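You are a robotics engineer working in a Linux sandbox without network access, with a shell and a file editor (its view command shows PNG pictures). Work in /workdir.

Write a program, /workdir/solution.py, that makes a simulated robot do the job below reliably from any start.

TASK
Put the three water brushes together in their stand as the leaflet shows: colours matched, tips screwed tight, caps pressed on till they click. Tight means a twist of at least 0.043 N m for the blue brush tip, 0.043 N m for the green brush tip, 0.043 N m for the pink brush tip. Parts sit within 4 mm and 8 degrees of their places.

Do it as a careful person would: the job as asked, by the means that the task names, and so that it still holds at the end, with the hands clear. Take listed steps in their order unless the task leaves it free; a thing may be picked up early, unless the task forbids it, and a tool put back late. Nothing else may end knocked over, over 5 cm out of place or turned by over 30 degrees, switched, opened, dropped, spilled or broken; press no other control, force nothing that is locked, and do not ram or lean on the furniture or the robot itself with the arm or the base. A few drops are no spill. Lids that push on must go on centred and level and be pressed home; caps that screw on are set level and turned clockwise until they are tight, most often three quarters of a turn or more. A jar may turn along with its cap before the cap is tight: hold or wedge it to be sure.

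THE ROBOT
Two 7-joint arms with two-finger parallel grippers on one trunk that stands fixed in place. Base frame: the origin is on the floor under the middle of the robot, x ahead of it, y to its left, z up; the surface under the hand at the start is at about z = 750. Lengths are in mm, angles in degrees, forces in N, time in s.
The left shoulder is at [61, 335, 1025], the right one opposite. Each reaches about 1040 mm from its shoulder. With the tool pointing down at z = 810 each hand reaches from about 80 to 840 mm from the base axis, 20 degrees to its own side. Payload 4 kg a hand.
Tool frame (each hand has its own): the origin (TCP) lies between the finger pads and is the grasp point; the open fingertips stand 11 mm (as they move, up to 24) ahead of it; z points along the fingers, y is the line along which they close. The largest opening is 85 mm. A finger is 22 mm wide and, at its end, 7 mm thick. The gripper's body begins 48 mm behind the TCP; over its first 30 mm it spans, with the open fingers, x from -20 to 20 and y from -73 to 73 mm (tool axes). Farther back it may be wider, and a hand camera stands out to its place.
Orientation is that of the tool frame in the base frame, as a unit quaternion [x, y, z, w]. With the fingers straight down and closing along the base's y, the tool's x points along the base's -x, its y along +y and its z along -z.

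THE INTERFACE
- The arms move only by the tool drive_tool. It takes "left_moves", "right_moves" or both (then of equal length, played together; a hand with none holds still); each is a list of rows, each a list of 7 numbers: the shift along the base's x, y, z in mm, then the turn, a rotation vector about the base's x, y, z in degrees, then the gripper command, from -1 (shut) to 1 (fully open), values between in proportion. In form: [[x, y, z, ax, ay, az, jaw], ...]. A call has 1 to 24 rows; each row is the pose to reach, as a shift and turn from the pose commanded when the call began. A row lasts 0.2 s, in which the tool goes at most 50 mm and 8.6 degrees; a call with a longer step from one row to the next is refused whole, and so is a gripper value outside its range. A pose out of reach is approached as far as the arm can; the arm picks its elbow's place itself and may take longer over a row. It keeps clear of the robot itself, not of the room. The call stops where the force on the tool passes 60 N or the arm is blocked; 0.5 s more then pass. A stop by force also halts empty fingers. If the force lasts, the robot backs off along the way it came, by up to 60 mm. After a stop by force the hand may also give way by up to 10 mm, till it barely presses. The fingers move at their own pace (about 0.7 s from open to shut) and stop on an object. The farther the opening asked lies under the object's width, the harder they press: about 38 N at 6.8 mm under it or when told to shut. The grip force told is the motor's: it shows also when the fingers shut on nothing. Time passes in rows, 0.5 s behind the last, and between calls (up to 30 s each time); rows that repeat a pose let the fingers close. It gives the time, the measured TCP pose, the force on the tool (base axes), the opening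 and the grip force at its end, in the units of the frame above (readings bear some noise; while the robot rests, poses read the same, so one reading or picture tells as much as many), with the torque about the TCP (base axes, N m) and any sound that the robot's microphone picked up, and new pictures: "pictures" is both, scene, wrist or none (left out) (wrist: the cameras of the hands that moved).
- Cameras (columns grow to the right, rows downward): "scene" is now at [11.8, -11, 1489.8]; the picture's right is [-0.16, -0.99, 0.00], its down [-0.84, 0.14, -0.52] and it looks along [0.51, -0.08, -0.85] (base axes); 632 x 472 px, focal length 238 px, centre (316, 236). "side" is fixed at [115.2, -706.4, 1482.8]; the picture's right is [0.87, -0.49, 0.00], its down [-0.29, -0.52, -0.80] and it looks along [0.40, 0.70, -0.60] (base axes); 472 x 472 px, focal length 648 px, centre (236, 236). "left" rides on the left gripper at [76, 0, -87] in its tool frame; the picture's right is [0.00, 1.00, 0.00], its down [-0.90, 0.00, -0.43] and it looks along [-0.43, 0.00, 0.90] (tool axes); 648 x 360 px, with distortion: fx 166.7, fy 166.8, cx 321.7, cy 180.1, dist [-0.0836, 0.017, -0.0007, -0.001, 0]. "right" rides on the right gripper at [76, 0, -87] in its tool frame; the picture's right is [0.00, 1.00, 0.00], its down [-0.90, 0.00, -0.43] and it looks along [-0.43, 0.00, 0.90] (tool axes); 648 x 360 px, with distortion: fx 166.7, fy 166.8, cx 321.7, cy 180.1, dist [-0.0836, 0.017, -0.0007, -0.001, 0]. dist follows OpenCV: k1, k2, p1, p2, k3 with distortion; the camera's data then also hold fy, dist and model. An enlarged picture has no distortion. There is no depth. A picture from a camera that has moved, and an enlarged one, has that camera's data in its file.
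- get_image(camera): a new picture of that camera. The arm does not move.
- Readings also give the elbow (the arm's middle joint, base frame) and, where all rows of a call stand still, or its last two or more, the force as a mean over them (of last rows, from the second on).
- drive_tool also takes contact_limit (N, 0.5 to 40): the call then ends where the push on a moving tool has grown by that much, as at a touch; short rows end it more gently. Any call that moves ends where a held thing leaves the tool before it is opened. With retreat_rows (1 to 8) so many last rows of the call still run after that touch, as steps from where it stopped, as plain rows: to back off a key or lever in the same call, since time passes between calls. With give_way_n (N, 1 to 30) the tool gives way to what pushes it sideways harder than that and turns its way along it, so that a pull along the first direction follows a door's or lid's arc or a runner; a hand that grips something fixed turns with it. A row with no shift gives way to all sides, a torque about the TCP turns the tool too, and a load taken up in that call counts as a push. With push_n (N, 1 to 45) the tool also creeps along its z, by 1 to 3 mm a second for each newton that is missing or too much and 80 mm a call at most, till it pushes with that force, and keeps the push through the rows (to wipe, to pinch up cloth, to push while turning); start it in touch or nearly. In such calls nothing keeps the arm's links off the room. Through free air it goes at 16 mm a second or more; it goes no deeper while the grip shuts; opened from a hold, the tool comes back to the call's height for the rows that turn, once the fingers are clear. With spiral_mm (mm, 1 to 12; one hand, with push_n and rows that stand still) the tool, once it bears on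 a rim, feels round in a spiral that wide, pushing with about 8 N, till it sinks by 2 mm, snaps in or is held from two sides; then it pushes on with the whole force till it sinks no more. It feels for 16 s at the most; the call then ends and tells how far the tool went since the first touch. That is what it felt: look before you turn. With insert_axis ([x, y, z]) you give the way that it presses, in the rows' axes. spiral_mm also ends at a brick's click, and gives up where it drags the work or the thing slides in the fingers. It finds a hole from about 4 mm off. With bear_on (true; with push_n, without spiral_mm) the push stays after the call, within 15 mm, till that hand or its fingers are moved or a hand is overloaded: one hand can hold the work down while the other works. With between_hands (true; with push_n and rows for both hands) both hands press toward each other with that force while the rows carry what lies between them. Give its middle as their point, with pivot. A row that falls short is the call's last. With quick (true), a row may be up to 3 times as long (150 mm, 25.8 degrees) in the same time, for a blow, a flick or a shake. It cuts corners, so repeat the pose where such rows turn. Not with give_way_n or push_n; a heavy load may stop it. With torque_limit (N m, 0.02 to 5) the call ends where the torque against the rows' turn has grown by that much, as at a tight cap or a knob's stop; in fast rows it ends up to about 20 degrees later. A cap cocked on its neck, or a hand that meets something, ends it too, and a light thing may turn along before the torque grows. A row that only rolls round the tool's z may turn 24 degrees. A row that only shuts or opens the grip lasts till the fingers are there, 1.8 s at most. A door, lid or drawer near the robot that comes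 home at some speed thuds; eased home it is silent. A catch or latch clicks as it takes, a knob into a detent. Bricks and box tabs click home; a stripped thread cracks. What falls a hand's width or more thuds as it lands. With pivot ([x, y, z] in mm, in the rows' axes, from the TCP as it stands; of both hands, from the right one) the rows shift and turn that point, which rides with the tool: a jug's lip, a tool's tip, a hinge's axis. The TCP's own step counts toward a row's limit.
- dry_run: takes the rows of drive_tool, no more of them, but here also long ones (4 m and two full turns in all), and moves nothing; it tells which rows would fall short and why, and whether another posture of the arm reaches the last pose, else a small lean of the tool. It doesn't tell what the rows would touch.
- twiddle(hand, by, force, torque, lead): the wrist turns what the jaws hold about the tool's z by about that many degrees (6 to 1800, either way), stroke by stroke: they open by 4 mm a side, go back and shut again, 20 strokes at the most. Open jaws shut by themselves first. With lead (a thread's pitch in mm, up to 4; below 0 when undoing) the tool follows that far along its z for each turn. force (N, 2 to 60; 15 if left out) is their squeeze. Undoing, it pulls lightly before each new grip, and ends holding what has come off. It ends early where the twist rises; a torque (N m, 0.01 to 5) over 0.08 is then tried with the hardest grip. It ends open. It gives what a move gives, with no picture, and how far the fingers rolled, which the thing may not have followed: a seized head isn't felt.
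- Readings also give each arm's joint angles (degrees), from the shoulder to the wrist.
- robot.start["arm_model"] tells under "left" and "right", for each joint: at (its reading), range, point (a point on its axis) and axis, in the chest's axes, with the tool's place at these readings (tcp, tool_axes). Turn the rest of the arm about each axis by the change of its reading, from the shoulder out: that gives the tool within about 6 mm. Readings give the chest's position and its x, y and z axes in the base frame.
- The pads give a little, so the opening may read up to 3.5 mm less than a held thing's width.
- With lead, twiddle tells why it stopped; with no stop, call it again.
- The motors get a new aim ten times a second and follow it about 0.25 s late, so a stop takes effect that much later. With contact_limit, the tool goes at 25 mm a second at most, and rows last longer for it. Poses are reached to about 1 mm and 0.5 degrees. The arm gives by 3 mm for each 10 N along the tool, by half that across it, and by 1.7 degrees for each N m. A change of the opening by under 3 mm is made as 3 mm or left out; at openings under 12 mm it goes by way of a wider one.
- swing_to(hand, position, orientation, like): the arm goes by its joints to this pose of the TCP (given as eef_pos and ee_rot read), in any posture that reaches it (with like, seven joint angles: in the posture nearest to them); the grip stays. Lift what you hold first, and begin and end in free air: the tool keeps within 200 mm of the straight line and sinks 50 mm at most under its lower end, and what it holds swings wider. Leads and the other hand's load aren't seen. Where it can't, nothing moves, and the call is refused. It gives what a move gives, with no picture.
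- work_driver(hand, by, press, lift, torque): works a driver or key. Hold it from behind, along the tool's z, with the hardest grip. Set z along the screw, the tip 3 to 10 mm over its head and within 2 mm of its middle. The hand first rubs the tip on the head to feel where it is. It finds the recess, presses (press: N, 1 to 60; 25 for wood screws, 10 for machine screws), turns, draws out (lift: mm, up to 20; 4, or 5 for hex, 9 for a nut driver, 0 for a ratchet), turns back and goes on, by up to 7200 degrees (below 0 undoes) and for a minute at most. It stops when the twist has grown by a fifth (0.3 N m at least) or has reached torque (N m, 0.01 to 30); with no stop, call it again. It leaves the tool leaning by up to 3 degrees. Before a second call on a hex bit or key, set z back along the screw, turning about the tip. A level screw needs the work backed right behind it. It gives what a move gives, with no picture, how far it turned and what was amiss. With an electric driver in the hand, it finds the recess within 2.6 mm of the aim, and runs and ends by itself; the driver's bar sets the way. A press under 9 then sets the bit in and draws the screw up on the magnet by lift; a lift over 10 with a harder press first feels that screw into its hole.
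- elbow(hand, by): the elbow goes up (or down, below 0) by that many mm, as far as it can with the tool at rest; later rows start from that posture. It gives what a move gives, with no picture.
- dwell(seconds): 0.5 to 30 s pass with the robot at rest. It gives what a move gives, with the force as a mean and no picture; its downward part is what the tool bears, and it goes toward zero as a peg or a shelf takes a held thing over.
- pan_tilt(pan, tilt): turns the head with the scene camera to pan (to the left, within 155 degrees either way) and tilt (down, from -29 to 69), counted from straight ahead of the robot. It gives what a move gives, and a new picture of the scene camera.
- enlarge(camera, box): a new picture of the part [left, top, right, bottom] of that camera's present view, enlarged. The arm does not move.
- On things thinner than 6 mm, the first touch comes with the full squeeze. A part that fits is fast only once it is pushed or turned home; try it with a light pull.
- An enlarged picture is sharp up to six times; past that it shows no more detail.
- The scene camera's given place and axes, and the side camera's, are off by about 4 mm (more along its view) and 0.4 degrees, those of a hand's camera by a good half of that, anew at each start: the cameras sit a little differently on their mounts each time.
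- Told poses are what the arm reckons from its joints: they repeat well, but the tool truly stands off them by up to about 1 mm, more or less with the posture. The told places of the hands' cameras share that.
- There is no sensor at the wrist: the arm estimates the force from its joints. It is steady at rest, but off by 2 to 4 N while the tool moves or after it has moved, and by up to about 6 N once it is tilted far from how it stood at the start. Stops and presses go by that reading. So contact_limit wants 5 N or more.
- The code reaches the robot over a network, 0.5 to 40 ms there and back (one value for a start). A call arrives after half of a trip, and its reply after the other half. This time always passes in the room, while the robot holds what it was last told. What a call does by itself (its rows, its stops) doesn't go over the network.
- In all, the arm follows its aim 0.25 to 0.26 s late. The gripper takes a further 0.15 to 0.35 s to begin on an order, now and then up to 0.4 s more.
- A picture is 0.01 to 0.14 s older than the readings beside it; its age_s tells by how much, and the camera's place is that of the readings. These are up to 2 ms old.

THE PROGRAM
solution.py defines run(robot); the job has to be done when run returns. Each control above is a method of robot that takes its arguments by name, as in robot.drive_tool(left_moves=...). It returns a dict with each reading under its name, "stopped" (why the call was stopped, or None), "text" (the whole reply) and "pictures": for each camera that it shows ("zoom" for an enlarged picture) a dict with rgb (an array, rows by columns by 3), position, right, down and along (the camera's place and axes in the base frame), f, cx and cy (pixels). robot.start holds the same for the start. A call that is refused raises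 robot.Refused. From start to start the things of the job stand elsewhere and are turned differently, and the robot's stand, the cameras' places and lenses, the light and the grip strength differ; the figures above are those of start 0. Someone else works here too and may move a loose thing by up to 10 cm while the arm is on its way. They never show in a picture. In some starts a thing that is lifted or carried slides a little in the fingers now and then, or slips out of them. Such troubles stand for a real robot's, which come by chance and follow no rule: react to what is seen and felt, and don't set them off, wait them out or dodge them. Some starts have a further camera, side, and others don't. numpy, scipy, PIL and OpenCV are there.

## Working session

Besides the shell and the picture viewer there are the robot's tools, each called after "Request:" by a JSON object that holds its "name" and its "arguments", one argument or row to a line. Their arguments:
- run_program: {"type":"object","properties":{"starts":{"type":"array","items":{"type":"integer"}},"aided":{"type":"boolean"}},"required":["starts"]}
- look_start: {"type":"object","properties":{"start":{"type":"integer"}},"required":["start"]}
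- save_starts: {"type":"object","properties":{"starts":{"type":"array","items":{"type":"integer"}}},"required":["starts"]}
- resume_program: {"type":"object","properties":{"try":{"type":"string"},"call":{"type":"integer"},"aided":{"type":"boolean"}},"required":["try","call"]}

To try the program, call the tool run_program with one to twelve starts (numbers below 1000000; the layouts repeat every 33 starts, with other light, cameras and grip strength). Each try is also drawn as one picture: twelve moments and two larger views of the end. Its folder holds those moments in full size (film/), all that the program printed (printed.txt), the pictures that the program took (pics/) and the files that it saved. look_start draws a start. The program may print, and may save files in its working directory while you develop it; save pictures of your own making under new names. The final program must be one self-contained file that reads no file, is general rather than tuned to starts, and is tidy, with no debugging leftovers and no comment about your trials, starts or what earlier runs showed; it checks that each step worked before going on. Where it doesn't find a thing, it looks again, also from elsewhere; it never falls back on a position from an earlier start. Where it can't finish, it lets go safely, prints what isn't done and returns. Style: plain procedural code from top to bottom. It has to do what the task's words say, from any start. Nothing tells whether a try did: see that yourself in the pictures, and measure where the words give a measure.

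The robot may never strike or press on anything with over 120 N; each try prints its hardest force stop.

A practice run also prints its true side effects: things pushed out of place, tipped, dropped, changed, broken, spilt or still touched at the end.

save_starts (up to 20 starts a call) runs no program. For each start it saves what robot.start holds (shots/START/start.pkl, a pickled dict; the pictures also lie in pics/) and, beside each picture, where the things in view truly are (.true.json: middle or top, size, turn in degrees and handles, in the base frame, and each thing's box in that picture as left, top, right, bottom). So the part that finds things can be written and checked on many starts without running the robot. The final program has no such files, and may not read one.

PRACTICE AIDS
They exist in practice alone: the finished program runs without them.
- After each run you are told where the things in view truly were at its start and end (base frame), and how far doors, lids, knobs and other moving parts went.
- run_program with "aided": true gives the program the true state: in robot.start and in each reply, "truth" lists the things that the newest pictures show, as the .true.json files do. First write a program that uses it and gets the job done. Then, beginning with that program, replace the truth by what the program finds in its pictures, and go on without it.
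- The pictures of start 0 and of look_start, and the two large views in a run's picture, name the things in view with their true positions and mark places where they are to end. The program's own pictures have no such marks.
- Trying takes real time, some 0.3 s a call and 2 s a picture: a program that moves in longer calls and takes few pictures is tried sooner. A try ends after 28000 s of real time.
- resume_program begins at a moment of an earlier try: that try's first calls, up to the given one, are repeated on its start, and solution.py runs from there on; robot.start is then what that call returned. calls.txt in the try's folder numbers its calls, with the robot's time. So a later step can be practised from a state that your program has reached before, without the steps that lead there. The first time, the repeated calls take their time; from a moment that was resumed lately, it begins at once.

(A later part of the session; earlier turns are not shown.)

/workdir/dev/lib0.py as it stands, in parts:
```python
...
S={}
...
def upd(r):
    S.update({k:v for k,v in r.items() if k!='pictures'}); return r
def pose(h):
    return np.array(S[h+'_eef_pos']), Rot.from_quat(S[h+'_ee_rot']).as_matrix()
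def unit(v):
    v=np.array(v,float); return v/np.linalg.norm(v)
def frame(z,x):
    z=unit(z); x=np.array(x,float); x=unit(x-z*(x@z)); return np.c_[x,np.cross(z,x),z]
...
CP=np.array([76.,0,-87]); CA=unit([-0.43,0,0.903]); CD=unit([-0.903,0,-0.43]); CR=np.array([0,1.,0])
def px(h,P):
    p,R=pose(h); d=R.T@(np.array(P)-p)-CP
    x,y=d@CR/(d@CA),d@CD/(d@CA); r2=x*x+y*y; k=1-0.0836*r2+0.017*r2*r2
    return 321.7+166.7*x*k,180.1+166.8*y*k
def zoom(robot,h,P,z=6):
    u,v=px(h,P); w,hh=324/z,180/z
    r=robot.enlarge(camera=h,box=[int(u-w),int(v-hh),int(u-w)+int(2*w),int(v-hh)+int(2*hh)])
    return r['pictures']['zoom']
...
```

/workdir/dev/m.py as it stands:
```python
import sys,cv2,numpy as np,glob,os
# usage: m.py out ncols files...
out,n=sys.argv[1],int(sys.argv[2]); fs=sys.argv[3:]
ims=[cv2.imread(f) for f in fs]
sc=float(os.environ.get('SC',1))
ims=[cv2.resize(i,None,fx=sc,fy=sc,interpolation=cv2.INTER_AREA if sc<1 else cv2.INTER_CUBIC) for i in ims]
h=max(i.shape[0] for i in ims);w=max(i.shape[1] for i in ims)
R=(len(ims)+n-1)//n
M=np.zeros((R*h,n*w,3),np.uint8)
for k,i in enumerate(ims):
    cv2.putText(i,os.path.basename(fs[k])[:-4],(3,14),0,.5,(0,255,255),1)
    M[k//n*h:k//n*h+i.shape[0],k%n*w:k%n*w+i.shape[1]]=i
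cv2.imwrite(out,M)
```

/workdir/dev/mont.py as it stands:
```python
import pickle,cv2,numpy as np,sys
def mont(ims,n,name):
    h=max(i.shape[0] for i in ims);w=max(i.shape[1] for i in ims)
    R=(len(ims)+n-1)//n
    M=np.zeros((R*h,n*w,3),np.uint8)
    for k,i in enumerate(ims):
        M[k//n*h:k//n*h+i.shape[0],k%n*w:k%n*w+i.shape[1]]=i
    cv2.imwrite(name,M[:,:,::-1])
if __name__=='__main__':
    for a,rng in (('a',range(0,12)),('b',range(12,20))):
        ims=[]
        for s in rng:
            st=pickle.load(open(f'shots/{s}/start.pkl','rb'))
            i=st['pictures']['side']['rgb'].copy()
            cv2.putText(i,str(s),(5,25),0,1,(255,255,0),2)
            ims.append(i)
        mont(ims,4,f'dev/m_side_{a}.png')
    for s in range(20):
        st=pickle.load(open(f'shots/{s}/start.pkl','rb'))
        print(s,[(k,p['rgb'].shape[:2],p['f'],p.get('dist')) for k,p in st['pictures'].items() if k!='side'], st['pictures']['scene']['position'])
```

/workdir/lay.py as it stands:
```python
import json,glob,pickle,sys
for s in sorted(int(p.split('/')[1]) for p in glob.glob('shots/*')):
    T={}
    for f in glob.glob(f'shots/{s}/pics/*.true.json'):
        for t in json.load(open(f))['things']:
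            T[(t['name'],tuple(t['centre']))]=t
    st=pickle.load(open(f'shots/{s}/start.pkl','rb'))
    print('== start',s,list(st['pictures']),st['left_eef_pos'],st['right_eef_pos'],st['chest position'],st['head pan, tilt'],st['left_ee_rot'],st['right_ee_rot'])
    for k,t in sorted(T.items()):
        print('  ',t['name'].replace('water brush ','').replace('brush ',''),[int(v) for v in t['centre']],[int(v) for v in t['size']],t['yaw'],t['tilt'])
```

```bash
cd /workdir; python3 -c "
import cv2,scipy,numpy;print(cv2.__version__,scipy.__version__,numpy.__version__)"; pip list 2>/dev/null | head -40
cat > dev/k.py <<'EOF'
import pickle,numpy as np
from scipy.spatial.transform import Rotation as Rot
np.set_printoptions(precision=3,suppress=True,linewidth=200)
for s in (0,1,11):
  st=pickle.load(open(f'shots/{s}/start.pkl','rb'))
  for h in ('left','right'):
    m=st['arm_model'][h]
    P=np.array(m['point']+[m['tcp']]);A=np.array(m['axis']);T=np.array(m['tool_axes']).T
    for i in range(7):
        R=Rot.from_rotvec(-A[i]/np.linalg.norm(A[i])*m['at'][i],degrees=True).as_matrix()
        P[i+1:]=(P[i+1:]-P[i])@R.T+P[i];A[i+1:]=A[i+1:]@R.T;T=R@T
    print(s,h,P.round(1).tolist(),A.round(3).tolist(),T.round(3).tolist(),m['range'] if s==0 else '')
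for s in range(0,20,3):
  st=pickle.load(open(f'shots/{s}/start.pkl','rb'))
  for h in ('left','right'):
    R=Rot.from_quat(st[h+'_ee_rot']).as_matrix();p=st['pictures'][h]
    print(s,h,R.T@(p['position']-np.array(st[h+'_eef_pos'])),R.T@p['along'],R.T@p['right'],p['f'],p['cx'],p['cy'])
EOF
python3 dev/k.py
cat > dev/f.py <<'EOF'
import pickle,cv2,numpy as np,sys
sys.path.insert(0,'dev')
from mont import mont
ims=[]
for s in range(8):
    st=pickle.load(open(f'shots/{s}/start.pkl','rb'))
    for h in ('left','right'):
        i=cv2.resize(st['pictures'][h]['rgb'][190:320,210:430],None,fx=2,fy=2,interpolation=cv2.INTER_CUBIC)
        cv2.line(i,(0,32),(440,32),(255,0,0));cv2.line(i,(106,0),(106,260),(255,0,0));cv2.line(i,(342,0),(342,260),(255,0,0))
        ims.append(i)
mont(ims,4,'dev/o.png')
EOF
python3 dev/f.py
```

```text
4.12.0 1.16.1 2.3.5
0 left [[60.0, 330.0, -128.4], [60.0, 335.4, 0.0], [60.0, 341.8, 210.3], [60.0, 335.4, 420.8], [60.1, 329.0, 629.2], [60.0, 328.8, 735.2], [60.1, 328.6, 902.7], [60.1, 328.6, 1044.7]] [[0.0, 0.0, -1.0], [-0.0, 1.0, 0.0], [0.0, -0.0, 1.0], [-0.0, 1.0, -0.0], [0.0, 0.0, 1.0], [-0.0, 1.0, -0.0], [0.0, 0.0, 1.0]] [[-1.0, 0.0, 0.0], [-0.0, -1.0, 0.0], [0.0, 0.0, 1.0]] [[-175.0, 175.0], [-126.0, 126.0], [-175.0, 175.0], [2.0, 145.0], [-175.0, 175.0], [-117.0, 117.0], [-175.0, 175.0]]
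0 right [[60.0, -330.0, -128.4], [60.0, -335.4, 0.0], [60.0, -341.8, 210.3], [59.9, -335.4, 420.7], [59.8, -329.0, 629.2], [59.9, -328.9, 735.1], [59.8, -328.7, 902.5], [59.8, -328.7, 1044.6]] [[0.0, 0.0, 1.0], [0.0, 1.0, 0.0], [0.0, 0.0, -1.0], [0.0, 1.0, -0.0], [0.0, -0.0, -1.0], [0.0, 1.0, -0.0], [0.0, 0.0, -1.0]] [[-1.0, -0.0, -0.0], [0.0, -1.0, -0.0], [-0.0, -0.0, 1.0]] [[-175.0, 175.0], [-126.0, 126.0], [-175.0, 175.0], [2.0, 145.0], [-175.0, 175.0], [-117.0, 117.0], [-175.0, 175.0]]
1 left [[60.0, 330.0, -128.4], [60.0, 335.4, 0.0], [60.0, 341.7, 210.5], [60.0, 335.4, 420.8], [60.0, 329.0, 629.2], [60.0, 328.8, 735.2], [60.0, 328.6, 902.7], [60.1, 328.5, 1044.7]] [[0.0, 0.0, -1.0], [-0.0, 1.0, 0.0], [-0.0, -0.0, 1.0], [-0.0, 1.0, 0.0], [-0.0, -0.0, 1.0], [0.0, 1.0, 0.0], [-0.0, -0.0, 1.0]] [[-1.0, -0.0, -0.0], [0.0, -1.0, -0.0], [-0.0, -0.0, 1.0]] 
1 right [[60.0, -330.0, -128.4], [60.0, -335.4, 0.0], [60.0, -341.8, 210.4], [60.0, -335.4, 420.8], [60.0, -328.9, 629.2], [60.0, -328.8, 735.1], [60.0, -328.7, 902.5], [60.0, -328.7, 1044.6]] [[0.0, 0.0, 1.0], [0.0, 1.0, 0.0], [-0.0, -0.0, -1.0], [0.0, 1.0, 0.0], [0.0, 0.0, -1.0], [-0.0, 1.0, 0.0], [-0.0, 0.0, -1.0]] [[-1.0, 0.0, 0.0], [-0.0, -1.0, -0.0], [0.0, -0.0, 1.0]] 
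11 left [[60.0, 330.0, -128.4], [60.0, 335.4, 0.0], [60.0, 341.7, 210.4], [60.0, 335.4, 420.8], [59.9, 329.0, 629.2], [60.0, 328.8, 735.2], [59.9, 328.6, 902.7], [59.9, 328.6, 1044.7]] [[0.0, 0.0, -1.0], [0.0, 1.0, 0.0], [0.0, -0.0, 1.0], [0.0, 1.0, 0.0], [-0.0, -0.0, 1.0], [-0.0, 1.0, 0.0], [0.0, -0.0, 1.0]] [[-1.0, -0.0, 0.0], [0.0, -1.0, -0.0], [0.0, -0.0, 1.0]] 
11 right [[60.0, -330.0, -128.4], [60.0, -335.3, 0.0], [59.9, -341.7, 210.4], [59.9, -335.4, 420.8], [60.0, -329.1, 629.2], [60.0, -328.9, 735.2], [60.0, -328.7, 902.6], [60.0, -328.7, 1044.7]] [[0.0, 0.0, 1.0], [0.0, 1.0, 0.0], [0.0, 0.0, -1.0], [0.0, 1.0, 0.0], [0.0, 0.0, -1.0], [0.0, 1.0, 0.0], [-0.0, 0.0, -1.0]] [[-1.0, -0.0, 0.0], [0.0, -1.0, -0.0], [0.0, -0.0, 1.0]] 
0 left [ 75.6  -0.8 -87.6] [-0.43   0.001  0.903] [ 0.001  1.    -0.001] 166.7 321.7 180.1
0 right [ 75.125   0.125 -87.451] [-0.429  0.002  0.903] [ 0.001  1.    -0.002] 166.7 321.7 180.1
3 left [ 75.952  -0.52  -87.806] [-0.431 -0.001  0.902] [-0.001  1.     0.001] 166.7 321.7 180.1
3 right [ 75.127  -0.276 -86.951] [-0.43  -0.     0.903] [-0.  1. -0.] 166.7 321.7 180.1
6 left [ 75.9   0.8 -87.9] [-0.43   0.     0.903] [0.003 1.    0.001] 166.7 321.7 180.1
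6 right [ 76.426  -0.3   -87.253] [-0.429  0.     0.903] [0.002 1.    0.   ] 166.7 321.7 180.1
9 left [ 75.5  -0.5 -87.8] [-0.431  0.001  0.902] [ 0.001  1.    -0.   ] 166.7 321.7 180.1
9 right [ 75.325   0.3   -87.451] [-0.431  0.001  0.902] [ 0.     1.    -0.001] 166.7 321.7 180.1
12 left [ 75.2    -0.075 -87.3  ] [-0.433  0.     0.902] [0.001 1.    0.   ] 166.7 321.7 180.1
12 right [ 75.326   0.5   -87.151] [-0.432  0.     0.902] [0.002 1.    0.001] 166.7 321.7 180.1
15 left [ 75.    0.1 -88. ] [-0.43   0.001  0.903] [ 0.002  1.    -0.   ] 166.7 321.7 180.1
15 right [ 75.426   0.674 -87.15 ] [-0.43   0.001  0.903] [ 0.002  1.    -0.   ] 166.7 321.7 180.1
18 left [ 75.499   0.651 -88.   ] [-0.431 -0.     0.902] [-0.002  1.    -0.001] 166.7 321.7 180.1
18 right [ 76.1   0.5 -87.4] [-0.431 -0.     0.902] [-0.001  1.    -0.   ] 166.7 321.7 180.1
```

View /workdir/dev/o.png

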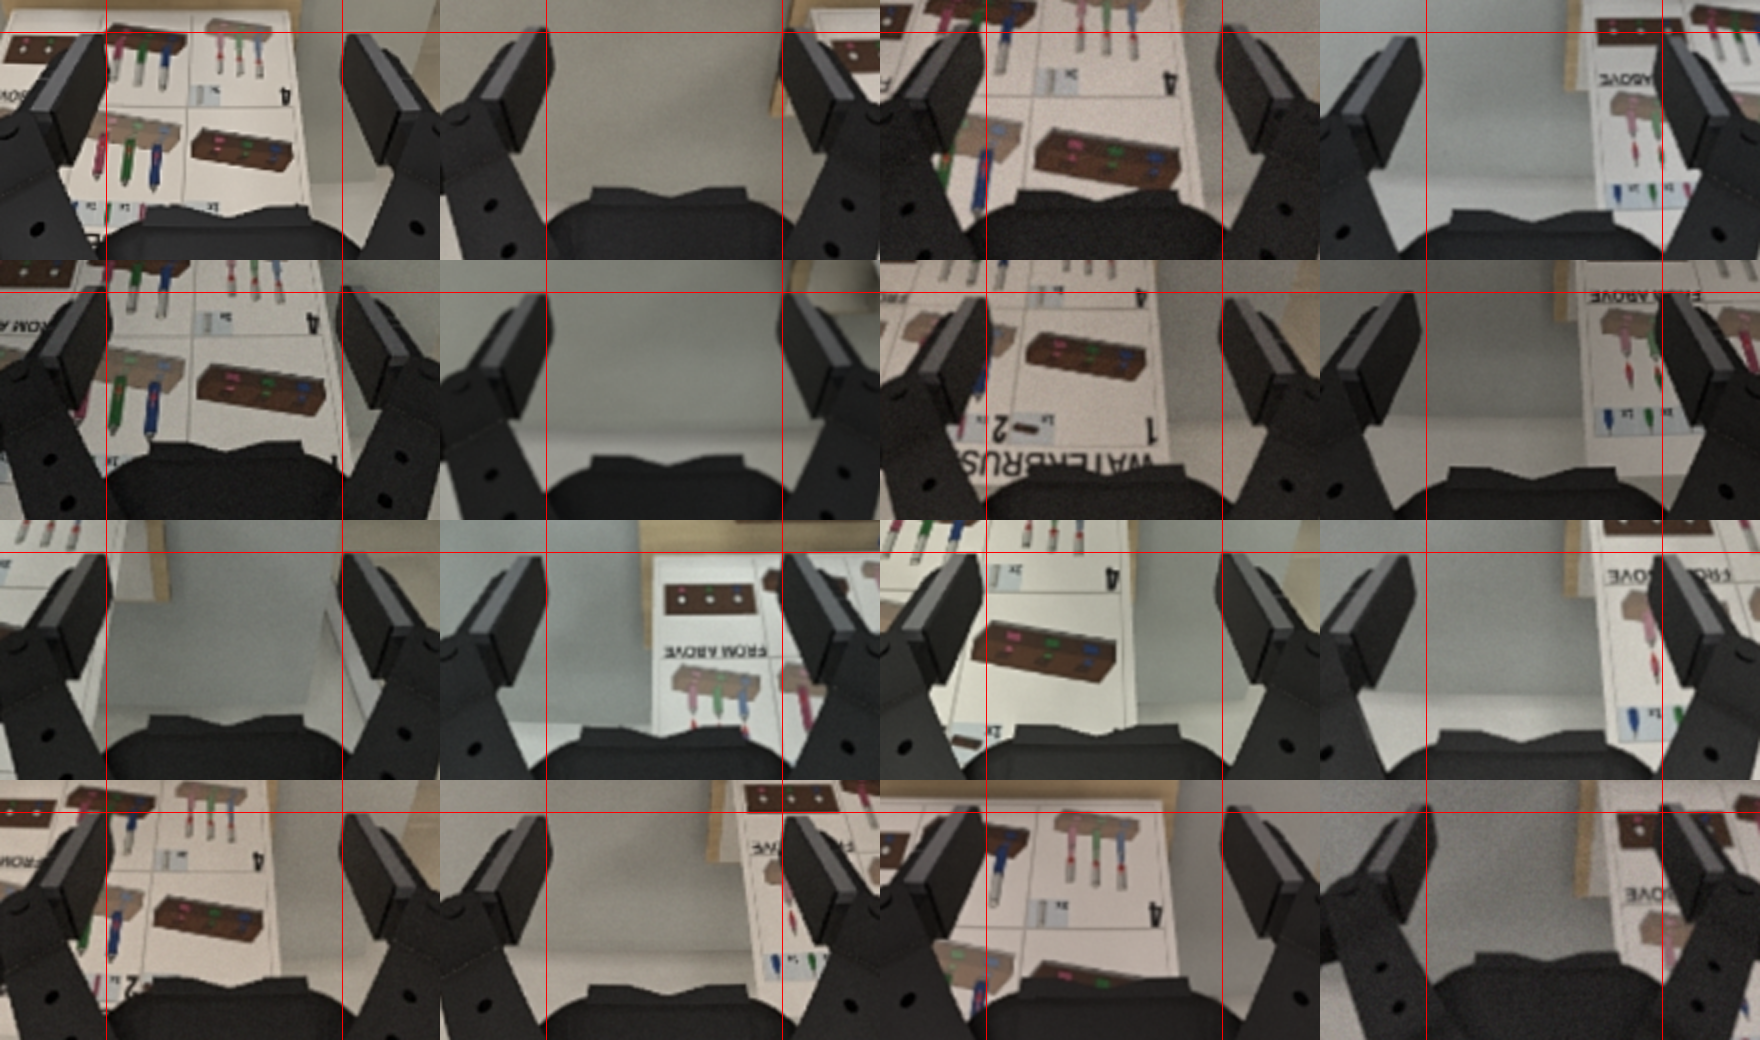

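```bash
cd /workdir; mkdir -p dev/src; cat > dev/kin0.py <<'EOF'
ARM={}
def turn(axis, deg):
    a=np.asarray(axis,float); a=a/np.linalg.norm(a); t=np.radians(np.asarray(deg,float))[...,None,None]
    k=np.array([[0,-a[2],a[1]],[a[2],0,-a[0]],[-a[1],a[0],0]])
    return np.eye(3)+np.sin(t)*k+(1-np.cos(t))*(k@k)
def learn_arms(start):
    for h in ('left','right'):
        m=start['arm_model'][h]
        P=np.array(m['point']+[m['tcp']]);A=np.array(m['axis']);T=np.array(m['tool_axes']).T
        for i in range(7):
            R=turn(A[i],-m['at'][i])
            P[i+1:]=(P[i+1:]-P[i])@R.T+P[i];A[i+1:]=A[i+1:]@R.T;T=R@T
        ARM[h]=dict(P=P+start['chest position'],A=np.round(A),T=np.round(T),lim=np.array(m['range']))
def fk(h,q):
    m=ARM[h]; q=np.atleast_2d(q); n=len(q)
    R=np.broadcast_to(np.eye(3),(n,3,3)); p=np.broadcast_to(m['P'][0],(n,3)); ps=[p]; ax=[]
    for i in range(7):
        ax.append(R@m['A'][i]); R=R@turn(m['A'][i],q[:,i]); p=p+R@(m['P'][i+1]-m['P'][i]); ps.append(p)
    return np.stack(ps,1),np.stack(ax,1),R@m['T']
def refine(h,q,p,R,steps=4):
    q=np.array(np.atleast_2d(q),float)
    for _ in range(steps):
        ps,ax,Rq=fk(h,q)
        e=np.c_[(p-ps[:,7])/300,Rot.from_matrix(R@Rq.transpose(0,2,1)).as_rotvec()]
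        J=np.concatenate([np.cross(ax,ps[:,7:]-ps[:,:7])/300,ax],2)
        q+=np.degrees(np.clip((J@np.linalg.solve(J.transpose(0,2,1)@J+1e-4*np.eye(6),e[...,None]))[...,0],-.4,.4))
    return q,np.linalg.norm(e,axis=1)
def ik(h,p,R,swivels=(-60,-40,-20,0,20,40,60)):
    m=ARM[h]; sg=m['A'].sum(1); S=m['P'][1]*[1,0,1]+m['P'][0]*[0,1,0]
    l1=m['P'][3,2]-m['P'][1,2]; l2=m['P'][5,2]-m['P'][3,2]; l3=m['P'][7,2]-m['P'][5,2]
    W=p-l3*R[:,2]-S; d=np.linalg.norm(W)
    if d>l1+l2-3 or d<250: return np.zeros((0,7))
    u=W/d; up=unit(np.array([0,0,1])-u*u[2]); side=np.cross(u,up); a=(l1*l1-l2*l2+d*d)/(2*d)
    sw=np.radians(swivels)[:,None]
    E=a*u+np.sqrt(l1*l1-a*a)*(np.cos(sw)*up+np.sin(sw)*side)
    out=[]
    for s2 in (1,-1):
        q1=np.degrees(np.arctan2(s2*E[:,1],s2*E[:,0])); q2=s2*np.degrees(np.arccos(E[:,2]/l1))
        R2=turn([0,0,1],q1)@turn([0,1,0],q2); f=np.einsum('nji,nj->ni',R2,W-E)/l2
        q3=np.degrees(np.arctan2(f[:,1],f[:,0])); q4=np.degrees(np.arccos(np.clip(f[:,2],-1,1)))
        M=(R2@turn([0,0,1],q3)@turn([0,1,0],q4)).transpose(0,2,1)@R@m['T'].T
        for s6 in (1,-1):
            q5=np.degrees(np.arctan2(s6*M[:,1,2],s6*M[:,0,2])); q6=s6*np.degrees(np.arccos(np.clip(M[:,2,2],-1,1))); q7=np.degrees(np.arctan2(s6*M[:,2,1],-s6*M[:,2,0]))
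            out.append(np.c_[q1,q2,q3,q4,q5,q6,q7]*sg)
    q,e=refine(h,np.concatenate(out),p,R)
    return q[(e<2e-3)&((q>m['lim'][:,0]+5)&(q<m['lim'][:,1]-5)).all(1)]
def swing(robot,h,p,R,q=None):
    q0=np.array(S[h+'_joint angles'])
    if q is None:
        Q=ik(h,np.array(p,float),R); q=Q[np.argmin(np.abs(Q-q0).max(1)+0.3*np.abs(Q-q0).sum(1))]
    t=S['time_s'];t0=time.time()
    r=upd(robot.swing_to(hand=h,position=list(map(float,p)),orientation=Rot.from_matrix(R).as_quat().tolist(),like=q.tolist()))
    q1=np.array(S[h+'_joint angles'])
    print('swing',h,np.array(p),'dq',np.abs(q-q0).max(),'t',round(S['time_s']-t,1),'real',round(time.time()-t0,1),'like',q,'off',q1-q,'perr',pose(h)[0]-p,'fk',fk(h,q1)[0][0,7]-pose(h)[0],r['stopped'])
EOF
cat dev/lib0.py dev/kin0.py > solution.py; cat >> solution.py <<'EOF'
def run(robot):
    upd(robot.start); learn_arms(robot.start)
    D=frame([0,0,-1],[-1,0,0])
    swing(robot,'left',[380,150,920],D)
    a=np.array([0,1.,0]); up=np.array([0,0,1.])
    R=np.c_[np.cross(-up,a),-up,a]@np.c_[CR,CD,CA].T
    R=frame([0,np.cos(.44),-np.sin(.44)],[0,0,-1])
    swing(robot,'right',np.array([380,-250,960])-R@CP,R)
    log=[]
    for yaw,jaw in ((0,1),(90,1),(90,-0.4),(90,-0.7),(90,-1),(180,-1),(45,-0.7)):
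        swing(robot,'left',[380,150,920],turn([0,0,1],yaw)@D)
        upd(robot.drive_tool(left_moves=[[0,0,0,0,0,0,jaw]]))
        t0=time.time()
        z=zoom(robot,'right',[380,150,1020],1.8)
        z2=zoom(robot,'right',[380,150,945],6)
        print(time.time()-t0)
        log.append((yaw,jaw,pose('left'),z,z2))
    pickle.dump(log,open('hand.pkl','wb'))
EOF
```

```text
(no output)
```

Request:
{"name": "run_program", "arguments": {
  "starts": [0]
}}

```text
start 0: the program ran to its end; ended at 35 s after 30 calls; force stops 0; side effects: none; picture: runs/005_start0/film.png
truly, at the start (base frame, mm): water brush stand middle [520.0, 0.0, 780.0], turned -90.0 degrees; blue brush barrel middle [395.0, -5.0, 770.0], turned 89.0 degrees; green brush barrel middle [445.0, -5.0, 770.0], turned 89.0 degrees; pink brush barrel middle [345.0, -5.0, 770.0], turned 89.0 degrees; blue brush tip middle [574.0, 183.0, 769.0], turned 48.0 degrees; water brush cap middle [516.0, -233.0, 771.0], turned -147.0 degrees; green brush tip middle [431.0, 80.0, 767.0], turned -176.0 degrees; water brush cap middle [567.0, -182.0, 771.0], turned 13.0 degrees; pink brush tip middle [576.0, 3.0, 767.0], turned -56.0 degrees; water brush cap middle [390.0, -152.0, 771.0], turned 24.0 degrees; water brush drawing board middle [565.0, 0.0, 762.0], turned -90.0 degrees; leaflet middle [722.0, 0.0, 895.0], turned -90.0 degrees
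truly, at the end (base frame, mm): water brush stand middle [520.0, 0.0, 780.0], turned -90.0 degrees; blue brush barrel middle [395.0, -5.0, 770.0], turned 89.0 degrees; green brush barrel middle [445.0, -5.0, 770.0], turned 89.0 degrees; pink brush barrel middle [345.0, -5.0, 770.0], turned 89.0 degrees; blue brush tip middle [574.0, 183.0, 769.0], turned 48.0 degrees; water brush cap middle [516.0, -233.0, 771.0], turned -147.0 degrees; green brush tip middle [431.0, 80.0, 767.0], turned -176.0 degrees; water brush cap middle [567.0, -182.0, 771.0], turned 13.0 degrees; pink brush tip middle [576.0, 3.0, 767.0], turned -56.0 degrees; water brush cap middle [390.0, -152.0, 771.0], turned 24.0 degrees; water brush drawing board middle [565.0, 0.0, 762.0], turned -90.0 degrees; leaflet middle [722.0, 0.0, 895.0], turned -90.0 degrees
swing left [380 150 920] dq 39.39644649943908 t 2.7 real 1.5 like [ 29.18  16.98   0.04 112.    -0.02  51.03 150.87] off [-0.38  0.02 -0.34 -0.1  -0.08  0.17  0.33] perr [-0.1 -0.1  0.4] fk [-0.15  0.02 -0.12] None
swing right [ 380.   -138.92  991.7 ] dq 84.52613632474655 t 4.4 real 2.3 like [113.13 -58.16  98.91 127.74 -13.93  33.03 -81.86] off [ 0.17  0.46  0.69 -0.04 -1.27  0.27  1.56] perr [-0.2   0.42 -0.1 ] fk [ 0.17 -0.23 -0.32] None
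swing left [380 150 920] dq 0.38031159177507945 t 0.7 real 0.5 like [ 29.18  16.98   0.04 112.    -0.02  51.03 150.87] off [-0.38  0.02 -0.34 -0.1  -0.08  0.17  0.33] perr [ 0.  -0.2  0.2] fk [-0.25  0.12  0.08] None
0.7150077819824219
swing left [380 150 920] dq 90.31753551319758 t 5.2 real 2.4 like [ 29.17  16.98   0.04 111.99  -0.02  51.03  60.88] off [ 0.43  0.02  0.66 -0.09 -0.38  0.07  0.72] perr [ 0.4  0.  -0.3] fk [ 0.05 -0.25  0.52] None
1.1088874340057373
swing left [380 150 920] dq 0.7175355131975962 t 0.7 real 0.3 like [ 29.17  16.98   0.04 111.99  -0.02  51.03  60.88] off [ 0.43  0.02  0.66 -0.09 -0.38  0.07  0.72] perr [ 0.4  0.  -0.3] fk [ 0.05 -0.25  0.52] None
1.0523512363433838
swing left [380 150 920] dq 0.7175355131975962 t 0.8 real 0.4 like [ 29.17  16.98   0.04 111.99  -0.02  51.03  60.88] off [ 0.43  0.02  0.66 -0.09 -0.38  0.07  0.72] perr [ 0.4  0.  -0.3] fk [ 0.05 -0.25  0.52] None
0.7983779907226562
swing left [380 150 920] dq 0.7175355131975962 t 0.7 real 0.4 like [ 29.17  16.98   0.04 111.99  -0.02  51.03  60.88] off [ 0.43  0.02  0.66 -0.09 -0.38  0.07  0.72] perr [ 0.4  0.  -0.3] fk [ 0.05 -0.25  0.52] None
0.725712776184082
swing left [380 150 920] dq 90.70972728596166 t 5.2 real 3.2 like [ 29.16  16.97   0.05 112.    -0.02  51.03 -29.11] off [ 0.24  0.03  0.45 -0.1  -0.28  0.07  0.61] perr [0.4 0.  0.1] fk [0.24 0.02 0.13] None
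0.7228913307189941
swing left [380 150 920] dq 134.3742551069082 t 7.6 real 4.8 like [ 29.18  16.98   0.04 111.99  -0.02  51.03 105.87] off [-1.88  0.12 -2.34 -0.09  0.92 -0.03 -1.17] perr [ 0.5 -0.3  0. ] fk [-0.1   0.36 -0.17] None
0.7559080123901367
```

```bash
cd /workdir; ls runs/005_start0
```

```text
calls.txt
film
film.png
hand.pkl
pics
printed.txt
solution.py
```

```bash
cd /workdir; cat > dev/h.py <<'EOF'
import pickle,cv2,numpy as np,sys
sys.path.insert(0,'dev')
from mont import mont
log=pickle.load(open('runs/005_start0/hand.pkl','rb'))
def rect(z,p,x0,x1,z0,z1,sc,g):
    xs=np.arange(x0,x1,1/sc);zs=np.arange(z1,z0,-1/sc)
    X,Z=np.meshgrid(xs,zs)
    P=np.stack([p[0]+X,p[1]+0*X,p[2]+Z],-1)-z['position']
    d=P@z['along'];u=z['cx']+z['f']*(P@z['right'])/d;v=z['cy']+z['f']*(P@z['down'])/d
    im=cv2.remap(z['rgb'],u.astype('f4')-.5,v.astype('f4')-.5,cv2.INTER_CUBIC)
    im=(255*(im/255.)**0.6).astype('u1')
    o=im.copy()
    for x in range(x0,x1,g):
        cv2.line(o,(int((x-x0)*sc),0),(int((x-x0)*sc),9999),(255,255,0) if x else (255,0,0))
    for zz in range(z0,z1,g):
        cv2.line(o,(0,int((z1-zz)*sc)),(9999,int((z1-zz)*sc)),(255,255,0) if zz else (255,0,0))
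    return cv2.addWeighted(im,.7,o,.3,0)
mont([rect(log[i][3],log[i][2][0],-120,120,-40,340,2,20) for i in (0,1,3,5)],4,'dev/o.png')
mont([rect(log[i][4],log[i][2][0],-80,80,-30,80,4,10) for i in (0,1,2,3,4,5)],3,'dev/o2.png')
EOF
python3 dev/h.py
```

```text
(no output)
```

View /workdir/dev/o.png

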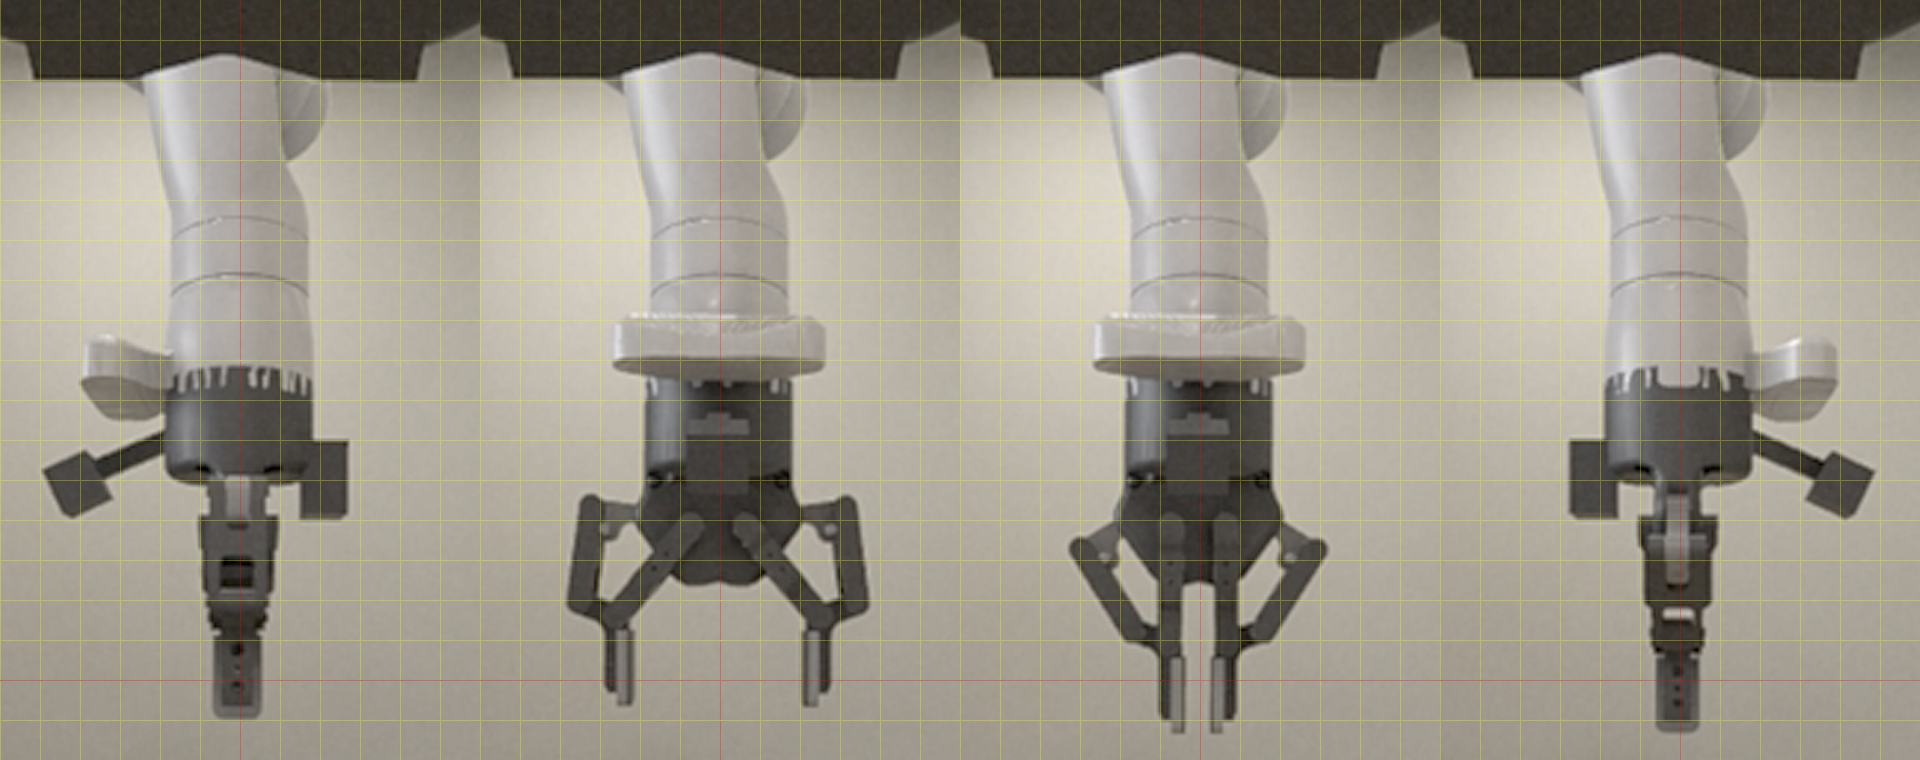

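View /workdir/dev/o2.png

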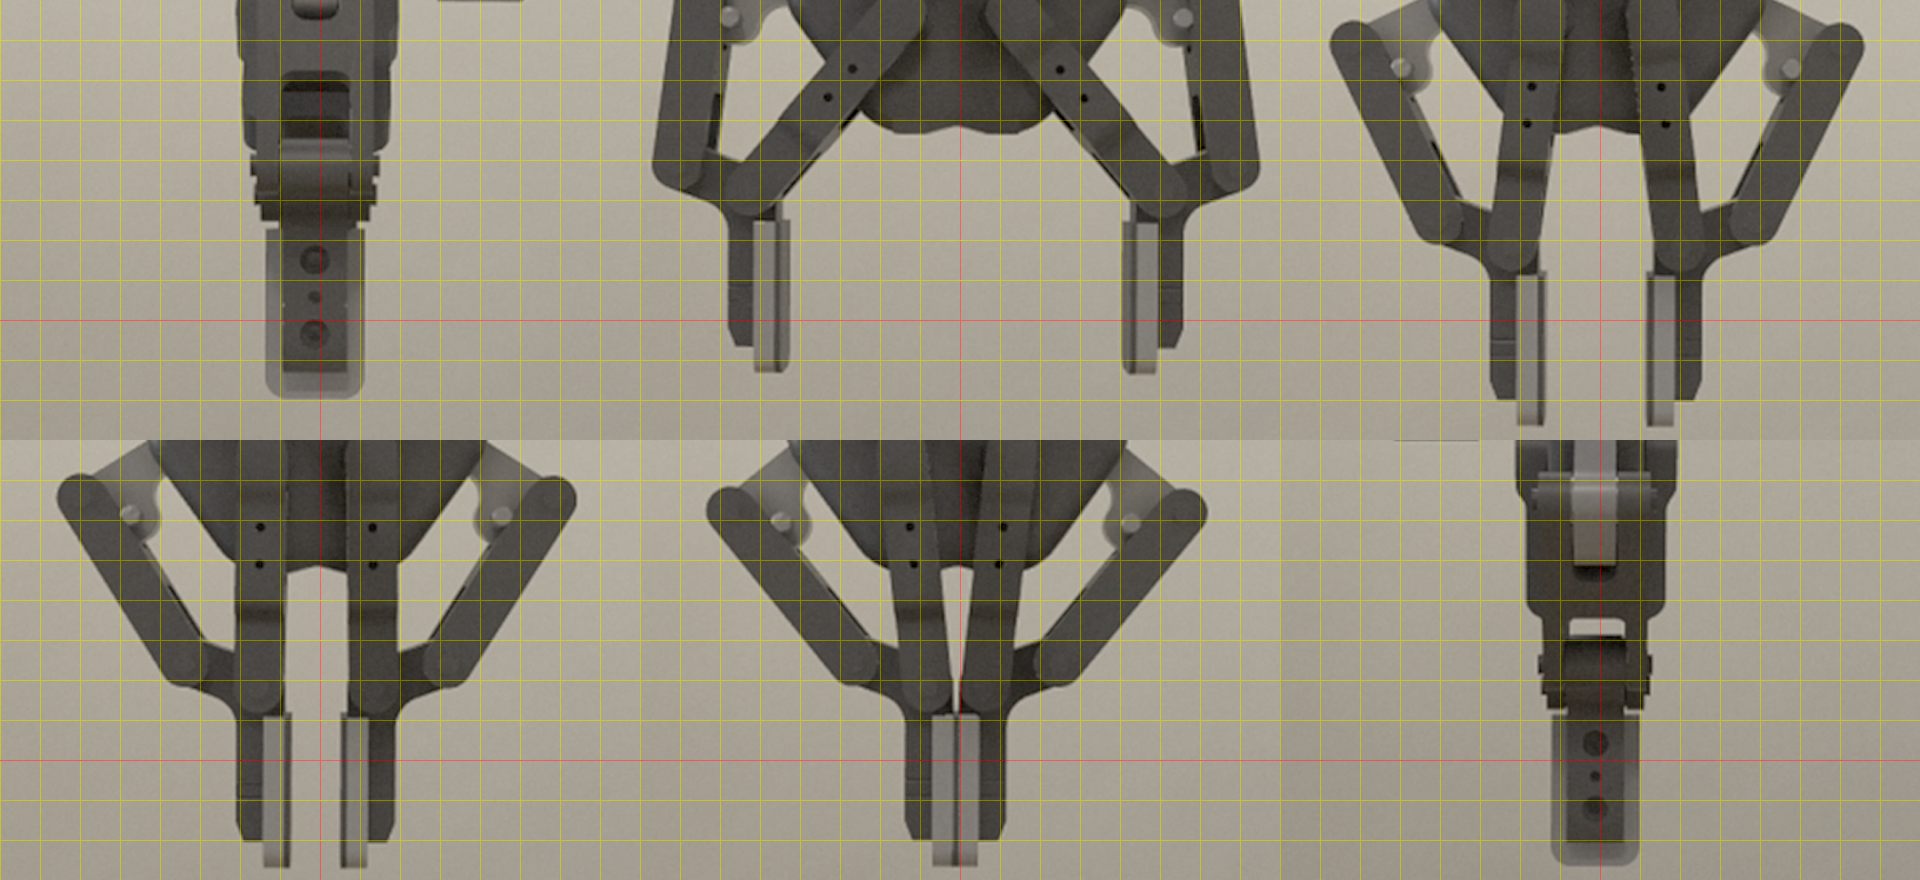

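```bash
cd /workdir
cat dev/lib0.py dev/kin0.py > solution.py; cat >> solution.py <<'EOF'
def tiles(robot,cam,u0,v0,u1,v1,z):
    W,H=(632,472) if cam=='scene' else (648,360)
    u0,v0,u1,v1=max(u0,0),max(v0,0),min(u1,W),min(v1,H)
    w,h=int(W/z),int(H/z); out=[]
    for u in np.linspace(u0,max(u0,u1-w),int(np.ceil((u1-u0)/(w-3)))):
        for v in np.linspace(v0,max(v0,v1-h),int(np.ceil((v1-v0)/(h-3)))):
            out.append(robot.enlarge(camera=cam,box=[int(u),int(v),min(int(u)+w,W),min(int(v)+h,H)])['pictures']['zoom'])
    return out
def run(robot):
    upd(robot.start); learn_arms(robot.start)
    D=frame([0,0,-1],[-1,0,0])
    T=[t for t in robot.start['truth'] if 'board' in t['name']][0]
    c=np.array(T['centre']); yaw=T['yaw']+90; B=turn([0,0,1],yaw)
    data={'board':T,'truth':robot.start['truth']}
    for h,s in (('left',1),('right',-1)):
        swing(robot,h,[230,s*560,1100],turn([0,0,1],-s*45)@D)
        data[h+'_fingers']=[robot.enlarge(camera=h,box=b)['pictures']['zoom'] for b in ([200,195,310,256],[335,195,445,256],[220,190,425,304])]
        data[h+'_fpose']=dict(S)
    r=upd(robot.pan_tilt(pan=float(np.degrees(np.arctan2(c[1],c[0]))),tilt=55)); p=r['pictures']['scene']; data['wide']=p
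    P=np.array([c+B@[x,y,0] for x in (-330,150) for y in (-370,370)])-p['position']
    u=p['cx']+p['f']*(P@p['right'])/(P@p['along']);v=p['cy']+p['f']*(P@p['down'])/(P@p['along'])
    data['scene']=tiles(robot,'scene',u.min(),v.min(),u.max(),v.max(),4.5)
    for h,s in (('left',1),('right',-1)):
        try:
            swing(robot,h,c+B@[-50,s*140,290],B@D)
        except Exception as e:
            print(e); continue
        uv=np.array([px(h,c+B@[x,y,0]) for x in (-300,110) for y in (-s*60,s*380)])
        data[h]=tiles(robot,h,*uv.min(0),*uv.max(0),3.5); data[h+'_pose']=dict(S)
        data[h+'_wide']=robot.get_image(camera=h)['pictures'][h]
        swing(robot,h,[230,s*560,1100],turn([0,0,1],-s*45)@D)
    pickle.dump(data,open('survey.pkl','wb'))
EOF
sed -i 's/^    print(.swing.*$/    pass/' solution.py
```

```text
(no output)
```

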